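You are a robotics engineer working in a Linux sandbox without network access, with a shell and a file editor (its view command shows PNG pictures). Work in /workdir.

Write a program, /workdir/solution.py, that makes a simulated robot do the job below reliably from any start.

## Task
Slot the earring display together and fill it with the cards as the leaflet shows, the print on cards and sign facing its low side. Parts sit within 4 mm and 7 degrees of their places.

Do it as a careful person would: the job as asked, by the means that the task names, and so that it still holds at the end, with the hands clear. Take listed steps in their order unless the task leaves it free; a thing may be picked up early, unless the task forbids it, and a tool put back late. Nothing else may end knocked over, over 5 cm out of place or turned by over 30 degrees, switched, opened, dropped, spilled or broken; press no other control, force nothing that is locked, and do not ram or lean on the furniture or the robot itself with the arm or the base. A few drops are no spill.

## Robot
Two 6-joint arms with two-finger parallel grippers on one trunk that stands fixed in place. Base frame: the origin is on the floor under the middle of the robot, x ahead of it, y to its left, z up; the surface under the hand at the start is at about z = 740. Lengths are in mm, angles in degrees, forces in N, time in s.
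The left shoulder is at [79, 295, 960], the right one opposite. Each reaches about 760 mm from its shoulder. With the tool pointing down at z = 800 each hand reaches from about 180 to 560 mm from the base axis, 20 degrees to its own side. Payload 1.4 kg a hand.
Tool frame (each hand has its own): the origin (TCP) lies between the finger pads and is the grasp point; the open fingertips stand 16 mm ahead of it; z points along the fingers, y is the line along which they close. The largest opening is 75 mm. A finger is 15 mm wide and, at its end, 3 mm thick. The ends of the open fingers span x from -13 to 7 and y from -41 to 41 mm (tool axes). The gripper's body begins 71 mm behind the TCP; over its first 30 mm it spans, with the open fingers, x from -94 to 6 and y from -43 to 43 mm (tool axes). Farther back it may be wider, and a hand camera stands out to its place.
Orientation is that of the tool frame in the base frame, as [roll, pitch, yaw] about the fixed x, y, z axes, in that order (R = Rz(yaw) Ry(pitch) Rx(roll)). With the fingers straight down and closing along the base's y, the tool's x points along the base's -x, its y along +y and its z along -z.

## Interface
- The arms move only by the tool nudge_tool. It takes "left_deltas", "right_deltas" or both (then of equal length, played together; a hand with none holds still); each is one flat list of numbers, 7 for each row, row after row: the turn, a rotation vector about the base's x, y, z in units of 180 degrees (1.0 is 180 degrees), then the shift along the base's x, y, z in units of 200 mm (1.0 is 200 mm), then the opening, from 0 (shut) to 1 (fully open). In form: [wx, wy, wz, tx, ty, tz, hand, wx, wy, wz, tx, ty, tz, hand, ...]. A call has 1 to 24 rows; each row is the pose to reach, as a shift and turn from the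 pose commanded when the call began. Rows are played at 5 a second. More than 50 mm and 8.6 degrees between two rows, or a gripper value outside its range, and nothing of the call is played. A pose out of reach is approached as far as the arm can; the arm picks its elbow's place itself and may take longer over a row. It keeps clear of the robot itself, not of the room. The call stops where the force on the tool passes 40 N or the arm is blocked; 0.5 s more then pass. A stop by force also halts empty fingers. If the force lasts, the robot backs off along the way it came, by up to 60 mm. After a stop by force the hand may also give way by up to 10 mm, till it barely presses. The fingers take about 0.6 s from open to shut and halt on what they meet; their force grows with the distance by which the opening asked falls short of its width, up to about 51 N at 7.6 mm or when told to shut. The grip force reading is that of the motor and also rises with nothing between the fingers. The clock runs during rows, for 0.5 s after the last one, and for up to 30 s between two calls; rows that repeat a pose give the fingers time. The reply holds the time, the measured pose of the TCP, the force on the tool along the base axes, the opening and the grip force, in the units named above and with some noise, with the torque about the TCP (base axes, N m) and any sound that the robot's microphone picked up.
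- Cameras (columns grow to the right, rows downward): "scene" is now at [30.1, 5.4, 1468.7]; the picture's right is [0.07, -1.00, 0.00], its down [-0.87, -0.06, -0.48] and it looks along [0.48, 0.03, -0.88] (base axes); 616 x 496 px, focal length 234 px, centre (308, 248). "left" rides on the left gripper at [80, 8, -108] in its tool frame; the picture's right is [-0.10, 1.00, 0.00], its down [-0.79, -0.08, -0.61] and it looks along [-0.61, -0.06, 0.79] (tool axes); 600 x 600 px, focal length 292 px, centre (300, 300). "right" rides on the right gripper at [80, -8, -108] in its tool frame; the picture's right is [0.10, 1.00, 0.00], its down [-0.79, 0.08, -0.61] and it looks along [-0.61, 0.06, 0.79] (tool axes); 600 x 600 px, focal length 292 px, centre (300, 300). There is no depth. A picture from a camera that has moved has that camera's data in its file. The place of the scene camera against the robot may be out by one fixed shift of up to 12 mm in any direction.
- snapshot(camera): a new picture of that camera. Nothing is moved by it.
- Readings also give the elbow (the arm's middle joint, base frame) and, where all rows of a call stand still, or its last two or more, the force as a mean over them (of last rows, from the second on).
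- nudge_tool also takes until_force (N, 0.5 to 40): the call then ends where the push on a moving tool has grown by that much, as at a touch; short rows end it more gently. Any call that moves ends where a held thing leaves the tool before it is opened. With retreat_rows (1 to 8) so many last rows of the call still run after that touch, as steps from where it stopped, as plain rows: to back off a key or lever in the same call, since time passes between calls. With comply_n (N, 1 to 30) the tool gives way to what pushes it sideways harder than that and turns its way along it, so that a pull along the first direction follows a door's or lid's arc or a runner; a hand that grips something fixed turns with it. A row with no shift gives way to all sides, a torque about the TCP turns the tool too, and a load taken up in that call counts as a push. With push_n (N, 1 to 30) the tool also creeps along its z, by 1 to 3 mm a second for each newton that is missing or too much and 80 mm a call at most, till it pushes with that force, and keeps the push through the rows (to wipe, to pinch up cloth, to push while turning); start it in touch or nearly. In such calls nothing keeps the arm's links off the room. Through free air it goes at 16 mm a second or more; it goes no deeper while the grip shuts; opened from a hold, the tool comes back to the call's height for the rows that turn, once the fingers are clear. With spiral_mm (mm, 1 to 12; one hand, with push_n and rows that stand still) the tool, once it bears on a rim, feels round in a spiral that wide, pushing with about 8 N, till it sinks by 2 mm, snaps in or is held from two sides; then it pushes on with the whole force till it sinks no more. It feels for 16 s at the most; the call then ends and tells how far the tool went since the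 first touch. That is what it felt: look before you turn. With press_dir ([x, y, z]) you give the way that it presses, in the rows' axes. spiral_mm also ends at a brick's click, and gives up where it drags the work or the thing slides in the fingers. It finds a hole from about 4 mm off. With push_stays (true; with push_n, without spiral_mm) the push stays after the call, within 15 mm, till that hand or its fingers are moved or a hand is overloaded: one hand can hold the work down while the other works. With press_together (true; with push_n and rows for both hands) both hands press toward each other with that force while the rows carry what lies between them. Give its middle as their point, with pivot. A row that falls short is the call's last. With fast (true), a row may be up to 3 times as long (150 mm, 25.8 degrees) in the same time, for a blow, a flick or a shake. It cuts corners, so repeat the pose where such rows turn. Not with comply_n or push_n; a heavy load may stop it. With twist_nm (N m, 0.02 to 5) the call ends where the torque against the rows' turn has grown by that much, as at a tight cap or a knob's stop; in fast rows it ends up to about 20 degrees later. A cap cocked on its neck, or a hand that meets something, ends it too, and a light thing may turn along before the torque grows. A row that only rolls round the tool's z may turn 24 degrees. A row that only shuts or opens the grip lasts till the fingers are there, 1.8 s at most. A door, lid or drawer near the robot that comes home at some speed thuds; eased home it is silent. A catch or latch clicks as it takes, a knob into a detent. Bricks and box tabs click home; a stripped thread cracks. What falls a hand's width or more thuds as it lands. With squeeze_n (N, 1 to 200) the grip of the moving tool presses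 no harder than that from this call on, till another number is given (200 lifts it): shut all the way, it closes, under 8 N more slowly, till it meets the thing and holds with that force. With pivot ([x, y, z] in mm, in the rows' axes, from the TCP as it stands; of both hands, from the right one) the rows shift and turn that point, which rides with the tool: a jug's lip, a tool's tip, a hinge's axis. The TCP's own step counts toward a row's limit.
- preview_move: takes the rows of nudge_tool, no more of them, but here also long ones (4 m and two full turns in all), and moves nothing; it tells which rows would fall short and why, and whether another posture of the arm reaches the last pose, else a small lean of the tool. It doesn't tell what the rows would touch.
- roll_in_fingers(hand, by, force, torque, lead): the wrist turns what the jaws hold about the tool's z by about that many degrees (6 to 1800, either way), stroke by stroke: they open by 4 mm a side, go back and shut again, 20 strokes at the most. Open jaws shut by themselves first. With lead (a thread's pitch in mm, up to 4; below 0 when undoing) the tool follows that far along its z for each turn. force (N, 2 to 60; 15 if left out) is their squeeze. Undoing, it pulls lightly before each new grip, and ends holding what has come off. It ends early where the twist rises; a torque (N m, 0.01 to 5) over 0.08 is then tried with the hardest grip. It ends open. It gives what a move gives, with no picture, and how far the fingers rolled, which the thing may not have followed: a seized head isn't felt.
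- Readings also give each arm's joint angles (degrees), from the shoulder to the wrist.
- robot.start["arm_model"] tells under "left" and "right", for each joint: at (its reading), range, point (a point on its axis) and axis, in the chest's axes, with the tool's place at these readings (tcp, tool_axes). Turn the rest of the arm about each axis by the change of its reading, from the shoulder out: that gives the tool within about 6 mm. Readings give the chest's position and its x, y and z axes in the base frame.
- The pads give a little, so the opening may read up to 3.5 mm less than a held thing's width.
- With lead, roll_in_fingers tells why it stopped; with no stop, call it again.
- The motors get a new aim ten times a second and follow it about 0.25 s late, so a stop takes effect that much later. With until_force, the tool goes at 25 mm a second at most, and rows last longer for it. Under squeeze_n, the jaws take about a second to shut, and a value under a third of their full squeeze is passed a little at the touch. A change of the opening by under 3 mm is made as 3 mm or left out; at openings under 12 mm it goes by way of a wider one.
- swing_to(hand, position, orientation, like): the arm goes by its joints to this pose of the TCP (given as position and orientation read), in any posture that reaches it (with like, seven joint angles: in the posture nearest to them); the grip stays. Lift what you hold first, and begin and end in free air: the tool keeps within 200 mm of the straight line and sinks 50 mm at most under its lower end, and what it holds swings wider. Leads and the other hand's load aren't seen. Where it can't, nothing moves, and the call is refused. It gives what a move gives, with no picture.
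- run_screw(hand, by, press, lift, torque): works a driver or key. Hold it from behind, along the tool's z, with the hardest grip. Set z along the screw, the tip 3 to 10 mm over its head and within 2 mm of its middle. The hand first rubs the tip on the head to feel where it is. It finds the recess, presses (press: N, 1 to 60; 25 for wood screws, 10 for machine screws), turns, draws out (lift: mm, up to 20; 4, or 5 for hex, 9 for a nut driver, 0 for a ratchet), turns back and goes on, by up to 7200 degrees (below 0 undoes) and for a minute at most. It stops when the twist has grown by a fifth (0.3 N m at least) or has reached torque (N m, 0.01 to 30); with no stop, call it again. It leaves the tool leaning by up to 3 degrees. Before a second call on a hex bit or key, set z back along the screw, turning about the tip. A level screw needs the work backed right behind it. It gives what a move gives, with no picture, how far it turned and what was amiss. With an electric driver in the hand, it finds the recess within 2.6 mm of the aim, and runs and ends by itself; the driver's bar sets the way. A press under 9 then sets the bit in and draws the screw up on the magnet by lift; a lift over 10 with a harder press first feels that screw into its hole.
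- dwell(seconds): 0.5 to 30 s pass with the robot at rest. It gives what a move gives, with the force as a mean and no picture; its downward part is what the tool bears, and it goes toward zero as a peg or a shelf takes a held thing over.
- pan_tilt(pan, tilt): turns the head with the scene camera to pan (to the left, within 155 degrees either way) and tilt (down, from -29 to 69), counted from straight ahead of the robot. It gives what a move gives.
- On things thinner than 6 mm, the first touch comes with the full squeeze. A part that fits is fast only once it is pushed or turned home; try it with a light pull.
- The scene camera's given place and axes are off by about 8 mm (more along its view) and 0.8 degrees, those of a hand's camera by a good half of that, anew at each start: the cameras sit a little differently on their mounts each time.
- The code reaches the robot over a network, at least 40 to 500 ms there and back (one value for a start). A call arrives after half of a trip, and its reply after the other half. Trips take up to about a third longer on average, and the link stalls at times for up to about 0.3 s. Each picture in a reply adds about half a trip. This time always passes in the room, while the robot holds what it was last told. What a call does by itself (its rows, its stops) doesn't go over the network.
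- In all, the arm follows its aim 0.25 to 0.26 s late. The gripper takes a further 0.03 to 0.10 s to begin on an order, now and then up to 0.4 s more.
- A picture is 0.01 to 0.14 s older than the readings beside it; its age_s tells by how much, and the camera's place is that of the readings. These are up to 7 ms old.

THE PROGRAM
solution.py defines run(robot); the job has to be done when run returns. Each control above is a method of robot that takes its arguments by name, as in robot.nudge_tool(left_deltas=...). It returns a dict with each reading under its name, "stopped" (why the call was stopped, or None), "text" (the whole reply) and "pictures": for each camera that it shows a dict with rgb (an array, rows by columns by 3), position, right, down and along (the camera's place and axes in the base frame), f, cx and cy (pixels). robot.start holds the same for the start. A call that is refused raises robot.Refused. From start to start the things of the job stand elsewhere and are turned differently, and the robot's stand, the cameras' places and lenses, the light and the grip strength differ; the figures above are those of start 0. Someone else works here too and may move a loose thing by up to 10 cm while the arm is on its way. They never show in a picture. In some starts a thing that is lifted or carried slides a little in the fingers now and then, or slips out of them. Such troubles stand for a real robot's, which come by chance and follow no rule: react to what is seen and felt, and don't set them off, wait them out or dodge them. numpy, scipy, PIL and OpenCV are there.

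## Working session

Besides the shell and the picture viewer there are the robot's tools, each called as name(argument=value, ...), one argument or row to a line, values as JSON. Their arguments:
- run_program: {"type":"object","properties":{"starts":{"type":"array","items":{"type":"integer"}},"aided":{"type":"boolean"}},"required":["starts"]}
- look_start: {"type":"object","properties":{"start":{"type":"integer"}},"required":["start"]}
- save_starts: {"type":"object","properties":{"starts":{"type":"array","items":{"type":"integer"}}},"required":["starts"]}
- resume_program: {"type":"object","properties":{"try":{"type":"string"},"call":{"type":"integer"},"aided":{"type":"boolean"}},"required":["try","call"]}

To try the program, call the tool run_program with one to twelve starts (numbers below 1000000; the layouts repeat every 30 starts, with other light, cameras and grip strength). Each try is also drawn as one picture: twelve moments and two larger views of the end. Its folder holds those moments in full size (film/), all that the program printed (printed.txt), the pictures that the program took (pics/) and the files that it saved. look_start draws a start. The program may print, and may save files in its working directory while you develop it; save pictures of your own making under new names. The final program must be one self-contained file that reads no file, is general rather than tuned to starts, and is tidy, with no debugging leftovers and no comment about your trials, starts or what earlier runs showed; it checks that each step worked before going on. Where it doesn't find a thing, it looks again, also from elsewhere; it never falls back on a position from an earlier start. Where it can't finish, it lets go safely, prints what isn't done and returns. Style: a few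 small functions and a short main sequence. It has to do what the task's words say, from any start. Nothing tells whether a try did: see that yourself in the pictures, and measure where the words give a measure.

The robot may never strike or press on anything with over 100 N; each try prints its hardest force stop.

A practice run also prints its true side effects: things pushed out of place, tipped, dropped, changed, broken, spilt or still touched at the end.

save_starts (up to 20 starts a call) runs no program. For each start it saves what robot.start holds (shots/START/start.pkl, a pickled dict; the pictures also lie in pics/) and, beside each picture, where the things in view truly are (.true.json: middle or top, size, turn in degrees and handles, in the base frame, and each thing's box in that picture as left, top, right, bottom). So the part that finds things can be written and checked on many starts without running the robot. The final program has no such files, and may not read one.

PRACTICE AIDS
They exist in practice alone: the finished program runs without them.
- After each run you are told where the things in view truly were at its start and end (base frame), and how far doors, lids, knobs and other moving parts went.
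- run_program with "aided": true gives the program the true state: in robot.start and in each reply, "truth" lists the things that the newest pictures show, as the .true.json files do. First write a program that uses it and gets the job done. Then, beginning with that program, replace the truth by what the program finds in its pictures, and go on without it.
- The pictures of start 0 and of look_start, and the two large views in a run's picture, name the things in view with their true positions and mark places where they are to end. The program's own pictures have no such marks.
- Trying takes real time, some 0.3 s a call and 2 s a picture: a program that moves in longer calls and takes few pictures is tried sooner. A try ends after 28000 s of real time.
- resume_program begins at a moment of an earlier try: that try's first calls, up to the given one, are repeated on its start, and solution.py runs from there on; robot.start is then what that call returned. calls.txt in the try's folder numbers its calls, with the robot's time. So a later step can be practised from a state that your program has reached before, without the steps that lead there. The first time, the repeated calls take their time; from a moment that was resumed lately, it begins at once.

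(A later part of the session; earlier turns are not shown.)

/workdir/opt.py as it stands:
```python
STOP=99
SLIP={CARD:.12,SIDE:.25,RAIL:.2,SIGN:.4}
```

```bash
cd /workdir && wc -l src/*.py && cat mk.sh build.py
```

```text
   222 src/p1_geometry.py
   215 src/p2_belief.py
   339 src/p3_vision.py
   129 src/p4_arm.py
   219 src/p5_bench.py
   123 src/p6_survey.py
   410 src/p7_handling.py
   289 src/p8_rescue.py
   391 src/p9_job.py
  2337 total
#!/bin/bash
# mk.sh "STOP=1" ...
cd /workdir; printf '%s\n' "$@" > opt.py; python3 build.py dev.py opt.py; cat core.py dev.py > devcore.py; python3 -c "import solution"
import glob,sys
core=''.join(open(f).read() for f in sorted(glob.glob('/workdir/src/p*.py')))
open('/workdir/core.py','w').write(core)
if len(sys.argv)>1:
    open('/workdir/solution.py','w').write(core if sys.argv[1]=='final' else core+''.join(open('/workdir/'+f).read() for f in sys.argv[1:]))
```

```bash
cd /workdir && cat src/p8_rescue.py
```

```text
# ---------------------------------------------------------------- parts that slip out of the fingers

def rims(spots, leans):
    """Tool poses on a board's faces at points (x, z, outward angle) of its rim, leaning out of its plane."""
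    return [(2 + abs(tilt) / 20 + abs(lean) / 6, pose(x, 0, z, ry=angle + tilt) @ pose(rx=lean) @ pose(z=2 + abs(lean) / 4, rz=flip) @ pose(ry=180))
            for x, z, angle in spots for tilt in (0, -25, 25, -50, 50) for lean in leans for flip in (0, 180)]


def across(spots, depth, faces=(90, -90)):
    """Tool poses at points (x, z, angle) of a lying board that close in its plane, their tips some way behind its middle."""
    return [(4 + abs(tilt) / 8, pose(x, 0, z, ry=angle) @ pose(rx=face) @ pose(z=abs(tilt) / 10 - depth, rz=flip) @ pose(ry=tilt) @ pose(z=16, ry=180))
            for x, z, angle in spots for face in faces for tilt in (0, -12, 12, -24, 24) for flip in (0, 180)]


LEANS = (0, -18, 18, -36, 36)
# a card that lies print up is taken by its studs; print down it rests on them, and is held very lightly by its edges
STUDS = Handle(across([(0, 28.7, 90)], -0.75, [90]), 36, 27, 5, 2.5)
EDGES = Handle(across([(0, z, 90) for z in (29, 17, 41)], 1.5, [-90]), 52, 42, 2, 1)
ENDS = Handle([(cost + 4, grip) for cost, grip in across([(x, 29, 0) for x in (0, -11, 11)], 1.5, [-90])], 68, 58, 2, 1)
HOLDS = {CARD: [Handle(rims([(0, 58, 0), (0, 0, 180)] + [(x * 21, z, x * 90) for x in (-1, 1) for z in (9, 49)], LEANS), 14, 1.5), STUDS, EDGES, ENDS],
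         SIGN: [Handle(rims([(x, z, a) for x in (0, -50, 50) for z, a in ((44, 0), (0, 180))] + [(108, 22, 90), (-108, 22, -90)], LEANS), 16, 3),
                Handle(across([(x, 22, 0) for x in (0, -35, 35, -70, 70)], 1.5), 56, 44, 8, 2.5)],
         SIDE: [Handle(rims([(x, 0, 180) for x in (-30, 20)] + [(70, z, 90) for z in (30, 80, 140)] + [(-70, 18, -90), (-24, 66, -45), (20, 96, -45), (54, 140, -90)], LEANS), 20, 6),
                Handle(across([(-24, 33, 0)], 3), 75, 66, 200, 2), Handle(across([(42, 80, 90)], 3), 68, 56, 200, 2),
                Handle(across([(62, 115, 90), (62, 145, 90)], 3), 30, 16, 200, 2)],
         RAIL: [Handle([(cost + 1, turn @ grip) for turn in MARKS[RAIL].turns for cost, grip in HANDLES[RAIL].grips], 32, 18)]}


def middle(part):
    return part.solids.mean((0, 1))


def mismatch(these, those):
    """How far the worst corner of some solids is from all corners of others."""
    return norm(these.reshape(-1, 1, 3) - those.reshape(-1, 3), axis=2).min(1).max()


def elbow_room(grip, opening, other, width):
    """The room between a hand that comes to a grip on a part and a hand that holds it by another."""
    coming, holding = (np.concatenate([jaws(wide), PALM]) for wide in (opening, width))
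    return min(distance(moved(grip @ pose(z=-back), coming), moved(other, holding)) for back in (0, 30, 60))


@contextlib.contextmanager
def handled(part, handle):
    """Count a part as held in another way for a while."""
    former, part.handle = part.handle, handle
    try:
        yield
    finally:
        part.handle = former


class Rescue(Handling):
    """Finds a part that has fallen, and gets it back into a good grip."""

    def __init__(self, robot):
        super().__init__(robot)
        self.goals, self.oriented, self.lost = {}, True, []

    def orient(self, view, part):
        """Count a part the way round that its mark shows."""
        if not self.oriented:
            mark, solids = MARKS[part.shape], np.concatenate([self.screens(view.camera), part.solids])
            contrasts = [contrast(view, moved(part.pose @ turn, mark.lines), solids) for turn in mark.turns]
            scores = [0 if c is None else c / mark.least - 1 for c in contrasts]
            part.turn(mark.turns[np.argmax(scores)])
            self.oriented = bool(max(scores) > 0.2)

    def find_fallen(self, part):
        """Look from the head and from the hands until two views agree on how a part lies."""
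        self.things = [thing for thing in self.things if thing is not part]
        near, guesses, clues, fitted = middle(part), [raised(part.pose, -drop) for drop in range(0, 60, 4)], [], False
        ground, around = (grown(self.free, -9) > 0) & (CELLS[..., 0] > 150), grown(self.free, 30) > 0
        alike = [thing.solids for thing in self.things if thing.colour == part.colour]

        def allowed(points):
            return (norm((points - near)[:, :2], axis=1) < 280) & around[cell_of(points)] & (points[:, 2] < TABLE_Z + 215)
        part.put(self.floor, pose(z=TABLE_Z - near[2] + 30) @ inv(self.floor.pose) @ part.pose, ROUGHLY)
        for attempt in range(9):
            eye = sorted(self.arms, key=lambda arm: norm(arm.shoulder[:3, 3] - middle(part)))[attempt % 3 == 0]
            with contextlib.suppress(Trouble):
                if attempt:
                    self.watch(eye, part, elsewhere=True)
            view = self.view(eye) if attempt else self.overview(0)
            self.look(view)
            clues.append(Clue(view, part.colour, self.screens(view.camera), np.concatenate([NOTHING, *alike]), ground))
            place = likeliest(clues, part.shape, guesses + [part.pose], allowed, self.random)
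            if place is None or any(mismatch(moved(place, part.shape.solids), solids) < 6 for solids in alike):
                continue
            agreed = fitted and mismatch(moved(place, part.shape.solids), part.solids) < 8 + part.shape.size.max() / 15
            if agreed:
                part.doubt(ROUGHLY / 4)
            else:
                part.put(self.floor, inv(self.floor.pose) @ place, ROUGHLY)
                self.oriented = part.shape not in MARKS
            fitted = attempt > 0 and (fit(view, part, np.concatenate([self.screens(view.camera), part.solids])) or 0) > 0.42
            if fitted:
                self.orient(view, part)
                if agreed:
                    return self.things.append(part)
        raise Trouble(f"the {part.name} has fallen out of sight")

    def confirm(self, arm, thing):
        if thing.parent is not self.floor:
            return super().confirm(arm, thing)
        self.look(self.view(arm))
        return True

    def take_up(self, part):
        """Lift a fallen part by the best hold that it offers."""
        options = []
        for part.handle in [HANDLES[part.shape]] * self.oriented + HOLDS[part.shape]:
            if plan := self.plan(part, [part.pose], middle(part)):
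                options.append((plan.merit - 3 * sum(handle is part.handle for handle, _ in self.misses), plan, part.handle))
        if not options:
            raise Trouble(f"the {part.name} has fallen out of reach")
        _, plan, part.handle = max(options, key=lambda option: option[0])
        if not self.close_on(part, plan):
            raise Trouble(f"the {part.name} could not be picked up")
        self.lift(plan.arm, part)

    def postures(self, arm, low, high):
        """Random joint angles that hold a part with its middle in a box, each with the part's place."""
        part = arm.held
        for spot, turn in zip(self.random.uniform(low, high, (6000, 3)), Rotation.random(6000, self.random)):
            place = pose(*spot, *turn.as_rotvec(degrees=True)) @ pose(*-part.shape.solids.mean((0, 1)))
            q = arm.joints(place @ inv(part.seat))
            if arm.leeway(q) > 10:
                yield q, place

    def meetings(self, arm):
        """The postures in the free air between the arms, over the table."""
        clear, hand, nearest = self.clearance(arm, alone=True), arm.hand, max(self.edge + 60, 280)
        return [(q, place) for q, place in self.postures(arm, (nearest, -120, 900), (nearest + 150, 120, 1080)) if clear(q, hand) > FREE + 10]

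    def lay_down(self, arm):
        """Lay what a hand holds on a free spot of the table, as flat as it can."""
        part, clear, places = arm.held, self.clearance(arm, alone=True), []
        for _, place in self.postures(arm, (200, -450, 790), (560, 450, 810)):
            place = raised(place, self.table.pose[2, 3] + 3 - moved(place, part.shape.solids)[..., 2].min())
            solids, q = moved(place, part.shape.solids), arm.joints(place @ inv(part.seat))
            if self.free[cell_of(solids)].all() and arm.leeway(q) > 3 and clear(q, jaws(part.handle.opening)) > 2:
                places.append((min(gap(solids, self.solids()), 30) - solids[..., 2].mean(), place))
        if not places:
            raise Trouble(f"there is no room to lay the {part.name} down")
        goal = max(places, key=lambda p: p[0])[1]
        arm.follow(self.carry(arm, part, goal), pace=16)
        arm.pull(raised(goal, -2) @ inv(part.seat), pace=4)
        self.release(arm, part, self.floor)

    def show(self, arm, part):
        """Hold a part up to the other hand's camera, till it is clear how it sits in the fingers."""
        eye = self.other(arm)
        for _ in range(5):
            normal = np.array([0, -1, 0]) if self.oriented else MARKS[part.shape].normal
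            wanted = unit(np.array([-0.2, np.sign(eye.shoulder[1, 3]), 0.5]))

            def handiness(meeting):
                facing = meeting[1][:3, :3] @ normal @ wanted
                return (abs(facing) if self.oriented else facing) - norm(meeting[0] - arm.true_q) / 300
            self.travel(arm, max(self.meetings(arm), key=handiness)[0])
            part.doubt(ROUGHLY)
            self.look(self.view(arm))
            self.watch(eye, part, elsewhere=True, front=None if self.oriented else part.pose[:3, :3] @ normal)
            view = self.view(eye)
            if (self.look(view)[part] or 0) > 0.4:
                self.orient(view, part)
                if self.oriented:
                    return
        raise Trouble(f"the {part.name} cannot be made out")

    def finals(self, arm, part):
        """The grips with which an arm can bring a part to its goal, the best first."""
        with handled(part, HANDLES[part.shape]):
            plans = [self.plan(part, self.goals[part], takings=[Plan(arm, grip, cost, 12)]) for cost, grip in part.handle.grips]
        return [plan.grip for plan in sorted(filter(None, plans), key=lambda plan: -plan.merit)]

    def next_holds(self, giver, part):
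        """Holds for the other hand: first those that take a part to its goal, then those that leave the giver such a one."""
        good, finals = HANDLES[part.shape], self.finals(giver, part)
        rim = HOLDS[part.shape][0]

        def free(grip):
            return elbow_room(grip, good.opening, inv(part.seat), giver.opening + 10)
        yield from ((good, grip) for grip in self.finals(self.other(giver), part) if free(grip) > 5)
        holds = [(room - cost, handle, grip) for handle in (good, rim) for cost, grip in handle.grips
                 if abs(grip[2, 1]) + abs(grip[0, 1]) < 0.01 and (room := min(free(grip), 12)) > 5]
        merits = [merit + max((min(elbow_room(final, good.opening, grip, good.opening), 12) * 3 for final in finals[::1 + len(finals) // 6]), default=0)
                  + self.random.random() for merit, _, grip in holds]
        yield from (holds[k][1:] for k in np.argsort(merits)[::-1])

    def transfer(self, giver, part):
        """The hold for the other hand on a held part, and the joint angles at which to offer it."""
        taker, hand = self.other(giver), np.concatenate([jaws(HANDLES[part.shape].opening), PALM])
        meetings, clear = self.meetings(giver), self.clearance(taker, alone=True)
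        for handle, grip in self.next_holds(giver, part):
            best = 0, None
            for q, place in meetings:
                ends = [taker.joints(place @ grip @ pose(z=-back)) for back in (0, 70)]
                merit = min(*map(taker.leeway, ends), giver.leeway(q), 25) - norm(q - giver.true_q) / 40
                if merit > best[0] and min(clear(end, hand) for end in ends) > FREE:
                    bodies = taker.body(ends[0], NOTHING), giver.body(q, NOTHING)
                    apart = min(gap(bodies[0][-2:], bodies[1], 60), gap(bodies[0], bodies[1][-2:], 60))
                    best = max(best, (merit - (60 - apart) / 3 if apart > 25 else 0, q), key=lambda b: b[0])
            if best[1] is not None:
                return handle, grip, best[1]
        raise Trouble(f"the {part.name} cannot be handed over")

    def hand_over(self, part):
        """Pass a part to the other hand."""
        giver, taker, former = part.parent, self.other(part.parent), part.handle
        self.show(giver, part)
        handle, grip, offer = self.transfer(giver, part)
        self.travel(giver, offer)
        taker.grip(handle.opening)
        self.travel(taker, taker.joints(part.pose @ grip @ pose(z=-70)), stay=True)
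        for back in (45, 24):
            part.doubt(ROUGHLY / 4)
            for eye in (giver, taker):
                self.look(self.view(eye))
            taker.follow([taker.joints(part.pose @ grip @ pose(z=-back))], pace=12)
        self.look(self.view(taker))
        with handled(part, handle):
            taken = self.pinch(taker, part, part.pose, grip, -20 * (part.pose @ grip)[:3, 2])
        leaving, part.handle = (giver, handle) if taken else (taker, former)
        leaving.held = None
        leaving.grip(max(former.opening, handle.opening))
        leaving.follow([leaving.joints(leaving.pose @ pose(z=-back)) for back in range(10, 71, 15)], pace=12)
        self.travel(leaving, leaving.rest, stay=True)
        part.doubt(3 * PINCHED)

    def regrip(self, part):
        """Get a held part into a grip with which it can go to its goal."""
        for _ in range(5):
            if part.handle is HANDLES[part.shape] and self.plan(part, self.goals[part]):
                return
            self.hand_over(part)
        raise Trouble(f"there is no good grip on the {part.name}")

    def take(self, part, goals):
        self.goals[part] = goals()
        if part.parent in self.arms:
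            self.regrip(part)
        return super().take(part, goals)

    def retrieve(self, part):
        """Get a fallen part back into a hand; a rail that lies as it did at first is left there."""
        if part.parent is self.floor:
            self.find_fallen(part)
            if part.shape is RAIL and self.oriented and part.pose[2, 2] > 0.99 and middle(part)[2] < TABLE_Z + 13:
                part.handle = HANDLES[RAIL]
                return part.put(self.table, self.lying(part.pose), ROUGH)
            self.take_up(part)
        if part in self.goals:
            self.regrip(part)

    def astray(self):
        """The parts that have fallen or are in a hand, but for those given up."""
        parts = self.sides + self.rails + self.cards + [self.sign]
        return [part for part in parts if part.parent in (self.floor, *self.arms) and part not in self.lost]

    def get_clear(self, arm):
        """Find out what a hand still holds, let go of what is not loose, and rise to free air."""
        part, arm.claim, arm.held = arm.held, NOTHING, None
        arm.play([arm.aim] * 5)
        if part is self.base or part in self.seats:
            self.release(arm, part, self.seats[part].parent if part in self.seats else self.table)
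        elif part and arm.opening < arm.empty:
            self.drop(part)
        else:
            arm.held = part
        if self.clearance(arm, alone=True)(arm.true_q, arm.hand) < FREE:
            with contextlib.suppress(Stopped):
                arm.follow([arm.joints(raised(arm.pose, rise)) for rise in (5, 15, 30)], pace=12)

    def recover(self):
        """After a mishap: get the hands clear, find all that may have moved, and retrieve what has fallen."""
        for arm in self.arms:
            self.get_clear(arm)
        view = self.overview(0)
        shares = self.look(view)
        for thing in [self.base, self.stand, self.holder] + self.rails:
            if thing.parent is self.table and (shares.get(thing) or 0) < 0.4 and not self.locate(view, thing):
                self.search(thing)
        for part in self.astray():
            self.retrieve(part)
```

```bash
cd /workdir && cat src/p4_arm.py src/p5_bench.py
```

```text
# ---------------------------------------------------------------- moving an arm

SHUT = 0.3


class Stopped(Trouble):
    """A move that the robot ended early."""


class Arm(Linkage):
    """Moves are given as true joint angles; the aim leads each joint by what its friction holds back."""
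    FRICTION = np.array([0.08, 0.6, 0.25, 0.2, 0.15, 0.17])
    STIFFNESS = np.array([80, 80, 80, 10, 10, 10]) * RAD

    def __init__(self, robot, belief, name):
        super().__init__(belief, name, robot.start)
        self.robot, self.held, self.asked, self.claim, self.empty = robot, None, 75.0, NOTHING, 0.0
        self.aim, self.bias = self.q.copy(), np.zeros(6)
        self.rest = np.array([55 * np.sign(self.shoulder[1, 3]), -8, 98, 72, 0, 0])

    @property
    def hand(self):
        """The solids that ride on the tool."""
        solids = jaws(self.opening)
        return np.concatenate([solids, moved(self.held.seat, self.held.shape.solids)]) if self.held else solids

    @property
    def solids(self):
        return self.body(self.true_q, self.hand)

    def play(self, aims, **options):
        for first in range(0, len(aims), 24):
            played = [self.aim, *np.clip(aims[first:first + 24], LOWEST - (0, 0, 7, 0, 0, 0), HIGHEST)]
            tools = [chain(self.shoulder, aim)[-1] for aim in played]
            rows = [(*unpose(tool @ inv(tools[0]))[3:] / 180, *(tool - tools[0])[:3, 3] / 200, self.asked / 75) for tool in tools[1:]]
            reply = self.robot.nudge_tool(**{self.name + "_deltas": np.ravel(rows).tolist()}, **options)
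            self.read(reply)
            self.aim = played[-1]
            if reply["stopped"]:
                self.aim, self.bias = self.q.copy(), np.zeros(6)
                raise Stopped(f"the {self.name} arm was stopped: {reply['stopped']}")
            if short := re.search(r"out of reach.*row (\d+):.*short by ([\d.]+) mm", reply["text"]):
                row = min(int(short[1]), len(rows))
                share = min(float(short[2]) / max(norm((tools[row] - tools[row - 1])[:3, 3]), 1), 1)
                self.aim = played[row] + share * (played[row - 1] - played[row])
                raise Stopped(f"the {self.name} arm cannot go that far")
            if self.held and self.opening < self.empty:
                raise Stopped(f"the {self.held.name} has slipped out")

    def steps(self, a, b, size):
        """Joint angles from a to b, so close that no part of the hand goes much farther than size between two."""
        turn = abs(b - a)[[0, 4, 5]].sum() + abs((b - a)[1:4].sum())
        count = int(max(norm((b - a) * (9, 8, 6, 5, 4, 3)) / size, turn / 8)) + 1
        return [a + (b - a) * (k + 1) / count for k in range(count)]

    def aim_for(self, q):
        return q - self.error(weight_torques(chain(self.shoulder, q))) + self.bias

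    def learn(self, short):
        """Lead the joints by what they fell short, as far as that shows at the tool."""
        poses = chain(self.shoulder, self.q)
        effect = np.array([adjoint(inv(poses[-1]) @ M)[:, 3:] @ axis for M, axis in zip(poses, AXES)]) * (1, 1, 1, 3, 3, 3)
        self.bias = np.clip(self.bias + np.linalg.solve(effect @ effect.T + 4 * np.eye(6), effect @ effect.T @ short), -1.5, 1.5)

    def follow(self, way, pace=27.0):
        """Go through these true joint angles in free air."""
        aims, last, lead = [], self.aim, np.clip(self.aim - self.q - self.bias, -self.FRICTION, self.FRICTION)
        for before, q in zip([self.true_q] + way, way):
            lead = np.clip(lead + 8 * (q - before), -self.FRICTION, self.FRICTION)
            aim = self.aim_for(q) + lead
            aims += self.steps(last, aim, pace)
            last = aim
        if len(aims) > 2:
            aims.insert(-1, (aims[-2] + 2 * aims[-1]) / 3)
        self.play(aims + [last])
        self.learn(0.5 * (way[-1] - self.true_q))
        if norm((self.tool(way[-1]) - self.pose)[:3, 3]) > 25:
            raise Stopped(f"the {self.name} arm fell short")

    def recount(self):
        """Put a large lead down to a slip in the count of the commanded pose."""
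        excess = self.bias - np.clip(self.bias, -0.6, 0.6)
        self.aim, self.bias = self.aim - excess, self.bias - excess

    def alight(self, tool, up):
        """Come down to a tool pose with every joint arriving from a fixed side, so that its friction repeats."""
        goal = self.joints(tool)
        down = goal - self.joints(pose(*6 * unit(np.array(up))) @ tool)
        sense = np.where(down < -0.02, -1, 1)
        aim = self.aim_for(goal) + sense * self.FRICTION
        back = aim - down - sense * (2 * self.FRICTION + 0.25)
        self.play(self.steps(self.aim, back, 16) + [back, aim - down, aim - down / 2, aim, aim])
        self.learn(0.85 * (goal - self.true_q))

    def hover(self, goal, grip, tolerance, span=0.0, up=(0, 0, 1)):
        """Bring what is or will be in a grip, out to a span along it, to a pose from which it can sink straight down."""
        for attempt in range(8):
            self.alight(goal @ grip, up)
            off = abs(unpose(inv(goal) @ self.pose @ inv(grip)))
            off[1] += off[5] * RAD * span
            if (off < np.multiply(tolerance, 1 + attempt / 8)).all():
                return True
        return False

    def pull(self, tool, pace=12.0):
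        """Move the aim on by what the tool lacks of a pose, however far it trails."""
        aim = self.aim + self.joints(tool) - self.true_q
        self.play(self.steps(self.aim, aim, pace))

    def press(self, *pushes, sink=0.0):
        """Push with forces on points, each on top of those before it, as from a place that lies deeper by sink."""
        poses, lead, aims = chain(self.root.pose, self.true_q), np.zeros(6), [self.aim]
        slack = self.q + self.bias + self.joints(raised(self.pose, -sink)) - self.true_q
        for point, force in pushes:
            torque = np.array([np.cross(point - M[:3, 3], force) @ M[:3, :3] @ axis for M, axis in zip(poses, AXES)])
            lead = lead + torque / 1000 / self.STIFFNESS
            aims += self.steps(aims[-1], slack + lead + np.clip(lead, -self.FRICTION, self.FRICTION), 12)
        self.play(aims[1:] + aims[-1:])
        self.belief.fade(self.slack, 1, self.SLACK / 2)

    def relax(self):
        """Stop pressing on whatever the hand touches."""
        self.play(self.steps(self.aim, self.q + self.bias, 12))

    def grip(self, opening, force=200):
        self.asked = opening
        self.play([self.aim] * (3 if force > 50 else 12), squeeze_n=force)


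# ---------------------------------------------------------------- the work place

PLATE = np.array([block((-75, 160), (-420, 420), (788, 895))])
SHOULDERS = np.array([block((15, 110), (y - 50, y + 50), (895, 1060)) for y in (-300, 300)])
FREE = 18.0
# how far a thing may shift at a touch: on the table, in the fingers, and in a slot
LYING = np.array([1, 1, 0.003, 0.001, 0.001, 0.4])
PINCHED = np.array([0.6, 0.1, 0.6, 0.2, 0.8, 0.15])
SLID = np.array([8, 0.4, 4, 0.8, 4, 0.6])
ROUGHLY = np.array([2.5, 2.5, 2.5, 5, 5, 5])
SLOTTED = {SIDE: np.array([0.2, 0.15, 0.3, 0.9, 0.2, 0.1]), RAIL: np.array([0.6, 0.2, 0.5, 0.6, 0.25, 0.1]),
           CARD: np.array([0.3, 0.2, 0.3, 1.5, 0.3, 0.4]), SIGN: np.array([0.6, 0.3, 0.3, 1.0, 0.15, 0.15])}


class Bench:
    """The robot, the things that it has found, and the ways between them."""

    def __init__(self, robot):
        self.robot, self.belief, self.random = robot, Belief(), np.random.default_rng(0)
        self.table = Frame(self.belief, None, pose(z=TABLE_Z), (0, 0, 2, 0.1, 0.1, 0))
        self.floor = Frame(self.belief, self.table, np.eye(4), np.zeros(6))  # what has fallen lies on this, any way round
        self.arms = self.left, self.right = [Arm(robot, self.belief, name) for name in ("left", "right")]
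        self.head = Frame(self.belief, None, np.eye(4), (7, 7, 11, 0.6, 0.6, 0.6))
        self.things, self.seats, self.free, self.heights = [], {}, None, np.full(CELLS.shape[:2], TABLE_Z)
        self.margin, self.edge = 40.0, 0.0
        for arm in self.arms:
            self.belief.observe(self.table, arm, inv(self.table.pose) @ arm.pose, np.diag([0.06, 0.06, 0.06, 0, 0, 0]))
            fit(View(robot.start["pictures"][arm.name], arm.camera), arm.fingers, NOTHING)

    def other(self, arm):
        return self.right if arm is self.left else self.left

    def solids(self, *without):
        standing = [t.solids for t in self.things if t not in without and t.parent not in self.arms]
        return np.concatenate([PLATE] + standing)

    def clearance(self, arm, without=(), extra=NOTHING, alone=False):
        """A function that tells how far the arm, at some joint angles with some hand, is from everything."""
        fixed = np.concatenate([self.solids(*without), extra])
        other = np.concatenate([self.other(arm).solids, self.other(arm).claim])

        def clear(q, hand):
            body = arm.body(q, hand)
            points = np.concatenate([body.reshape(-1, 3), body.mean(1)])
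            least = min(gap(body, fixed, 50), gap(body[:-1], SHOULDERS, 50), (points[:, 2] - self.heights[cell_of(points)]).min())
            if body[:-2, :, 0].min() < PLATE[..., 0].max() + 60:
                least = min(least, gap(body[:-2], moved(arm.misreading(q), PLATE), 50) - 5)
            return least if alone else min(least, gap(body, other, 75) - 25)
        return clear

    # ---- looking

    def view(self, arm=None):
        """A new picture from a hand, once it has come to rest, or from the head."""
        if arm:
            arm.read(self.robot.dwell(seconds=0.5))
            return View(self.robot.snapshot(camera=arm.name)["pictures"][arm.name], arm.camera)
        picture = self.robot.snapshot(camera="scene")["pictures"]["scene"]
        self.head.local = camera_read(picture)
        return View(picture, self.head)

    def screens(self, camera, *without):
        bodies = [a.solids[:-3] if a.camera is camera else a.solids for a in self.arms]
        return np.concatenate([self.solids(*without)] + bodies)

    def drop(self, part):
        """Count a part as fallen."""
        self.things.remove(part)
        self.seats.pop(part, None)
        part.put(self.floor, inv(self.floor.pose) @ part.pose, ROUGHLY)

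    def slack(self, thing):
        return LYING if thing.parent is self.table else PINCHED if thing.parent in self.arms else SLOTTED.get(thing.shape, LYING)

    def touch(self, bearer, hard=1.0):
        """Allow for a thing, and all that stands on it, having shifted a little."""
        for thing in self.things:
            if thing.bearer is bearer:
                self.belief.fade(thing.index, 1 if thing is bearer else 0.9, self.slack(thing) * (hard if thing is bearer else 1))

    def look(self, view):
        """Fit all things in a picture, the surest and plainest first; gives the share of each that was found."""
        def plain(thing):
            outline = Outline(view, thing.shape, inv(view.camera.pose) @ thing.pose, NOTHING)
            return thing.parent is self.table, len(outline.pixels) * thing.shape.size[1] * (3 if thing.shape is BASE else 1)
        for arm in self.arms:
            if view.camera is arm.camera and arm.opening > 25 and not arm.held:
                fit(view, arm.fingers, NOTHING, 0.6)
        for thing in self.things:
            if thing.parent is self.table:
                thing.doubt(LYING * (0.2 if thing.shape is BASE else 0.5))
        return {thing: fit(view, thing, self.screens(view.camera), loose=SLID if thing.parent in self.arms else 4 * self.slack(thing))
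                for thing in sorted(self.things, key=plain, reverse=True) if thing.colour}

    def haze(self, camera, thing, anchors, solids):
        """How unsure a thing would be against the anchors after a picture from this camera pose."""
        def information(t):
            own = Outline(Lens(), t.shape, inv(camera) @ t.pose, moved(inv(t.pose), solids)).information(0.6)[1]
            back = adjoint(inv(t.pose) @ thing.pose)
            return back.T @ own @ back
        loose = inv(sum(map(information, anchors)) + np.diag([0.3, 0.3, 0.3, 3, 3, 3])) if anchors else np.zeros((6, 6))
        seen = information(thing)
        return inv(inv(np.eye(6) + seen @ loose) @ seen + 0.1 * np.eye(6)).diagonal()

    def viewpoints(self, arm, middle, front, count):
        """Random joint angles from which the hand's camera sees a point, if need be from a front, clear of everything."""
        clear, hand, found = self.clearance(arm), arm.hand, []
        least = (-180, min(15, (930 - middle[2]) / 4), 170, -30, -28, 14) if self.margin == FREE else (-180, 30, 270, -30, -28, 14)
        for turn, slope, far, roll, across, up in self.random.uniform(least, (180, 75, 380, 30, 28, 36), (3000, 6)):
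            sight = pose(*middle, rz=turn) @ pose(ry=90 + slope) @ pose(z=-far, rz=90 + roll)
            q = arm.joints(sight @ pose(rx=-up) @ pose(ry=across) @ inv(arm.camera.seat))
            if arm.leeway(q) > 4 and (front is None or sight[:3, 2] @ front < -0.6) and clear(q, hand) > self.margin + 5:
                found.append(q)
                if len(found) == count:
                    break
        return found

    def watch(self, arm, thing, anchors=(), elsewhere=False, front=None):
        """Take the hand's camera to where it sees a thing well, unless it does already."""
        middle, weights = thing.solids.mean((0, 1)), (1, 1, 1, 0.3, 1, 1)
        solids, now = np.concatenate([self.solids(), self.other(arm).solids]), arm.true_q

        def cost(q):
            screens = np.concatenate([solids, arm.body(q, arm.hand)[:-3]])
            way = norm(q - now)
            haze = np.sqrt(self.haze(arm.tool(q) @ arm.camera.seat, thing, anchors, screens) @ weights)
            return haze * (1 + way / 500) * (3 if elsewhere and way < 35 else 1) * (0.7 if way == 0 else 1)
        options = self.viewpoints(arm, middle, front, 40) + [now] * (not elsewhere)
        for q in sorted(options, key=cost)[:6]:
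            way = [] if q is now else self.route(arm, q)
            if way is not None:
                return self.go(arm, way)
        raise Trouble(f"no way to look at the {thing.name}")

    # ---- moving

    def wander(self, arm, q, towards):
        """Joint angles a random step on: up and in towards the shoulder, or part of the way to others."""
        if self.random.random() < 0.5:
            return q + (towards - q) * self.random.uniform(0, 0.7, 6) + self.random.normal((0, -5, 0, 0, 0, 0), 7)
        tool = arm.tool(q)
        inward = unit((arm.shoulder - tool)[:3, 3] * (1, 1, 0)) * self.random.uniform(-0.1, 1.2)
        return arm.joints(pose(*self.random.uniform(15, 130) * (inward + self.random.normal((0, 0, 1), 0.2))) @ tool)

    def route(self, arm, goal):
        """Joint angles that lead the arm to a goal clear of everything, by a wide margin and with its load over the table if it can; or None."""
        clear, hand = self.clearance(arm), arm.hand
        ends = [(arm.tool(q), clear(q, hand)) for q in (arm.true_q, goal)]

        def passable(q):
            here = arm.tool(q)[:3, 3]
            need = min(margin, *(max(room - 3, min(room - 0.5, 3)) + 0.15 * norm(here - tool[:3, 3]) for tool, room in ends))
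            return here[0] > min(edge + 90, *(tool[0, 3] - 8 for tool, _ in ends)) and clear(q, hand) >= need

        def joined(a, b):
            dense = arm.steps(a, b, 16)[::-1]
            return all(map(passable, dense[0::4] + dense[2::4] + dense[1::2]))

        def shortened(way):
            far = next((k for k in range(len(way) - 1, 1, -1) if joined(way[0], way[k])), 1)
            return way[far:] if far == len(way) - 1 else [way[far]] + shortened(way[far:])
        wide = max(self.margin, 32)
        for margin, edge, tries in [(wide, self.edge, 150)] * bool(arm.held) + [(wide, -999, 150), (self.margin, -999, 900)]:
            if joined(arm.true_q, goal):
                return [goal]
            trees = [[arm.true_q]], [[goal]]
            for k in range(tries):
                own, other = trees[k % 2], trees[1 - k % 2]
                branch = own[self.random.integers(len(own))]
                q = self.wander(arm, branch[-1], other[0][0])
                if arm.leeway(q) > 2 and joined(branch[-1], q):
                    own.append(branch + [q])
                    near = min(other, key=lambda b: norm(b[-1] - q))
                    if joined(q, near[-1]):
                        return shortened(near + own[-1][::-1] if k % 2 else own[-1] + near[::-1])
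        return None

    def go(self, arm, way):
        if way:
            arm.recount()
            arm.follow([q for q in way for _ in range(2)][:-1])

    def travel(self, arm, goal, then=(), stay=False):
        """Go to a goal; unless it is to stay, the other arm makes way if it is too near there or at the joint angles that follow."""
        other = self.other(arm)
        crowded = not stay and any(gap(arm.body(q, arm.hand), other.solids, 70) < 25 + FREE for q in [goal, *then])
        way = None if crowded else self.route(arm, goal)
        if way is None and not stay and norm(other.true_q - other.rest) > 10:
            self.go(other, self.route(other, other.rest))
            way = self.route(arm, goal)
        if way is None:
            raise Trouble(f"no free way for the {arm.name} arm")
        self.go(arm, way)

    def park(self):
        for arm in self.arms:
            if norm(arm.true_q - arm.rest) > 10:
                self.travel(arm, arm.rest)

    def way_out(self, arm, clear, tool, hand, rise=0.0):
        """Joint angles from a tool pose, first risen upright, out to free air; and the least room on that way."""
        inward = unit((arm.shoulder - tool)[:3, 3] * (1, 1, 0))
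        best = None, -99.0
        for direction in unit(np.array([(0, 0, 1), (0, 0, 1) - tool[:3, 2], 0.45 * inward + (0, 0, 1), -tool[:3, 2]])):
            way, least = [], 99.0
            for length in range(0, 150, 8):
                way.append(arm.joints(pose(*direction * length) @ raised(tool, rise)))
                room = clear(way[-1], hand)
                least = min(least, arm.leeway(way[-1]), room + max(4 - length / 4, 0))
                if least <= best[1] or least < 0:
                    break
                if room > FREE - length / 16 and length >= 16:
                    best = way, least
                    break
            if best[1] > 5:
                break
        return best
```

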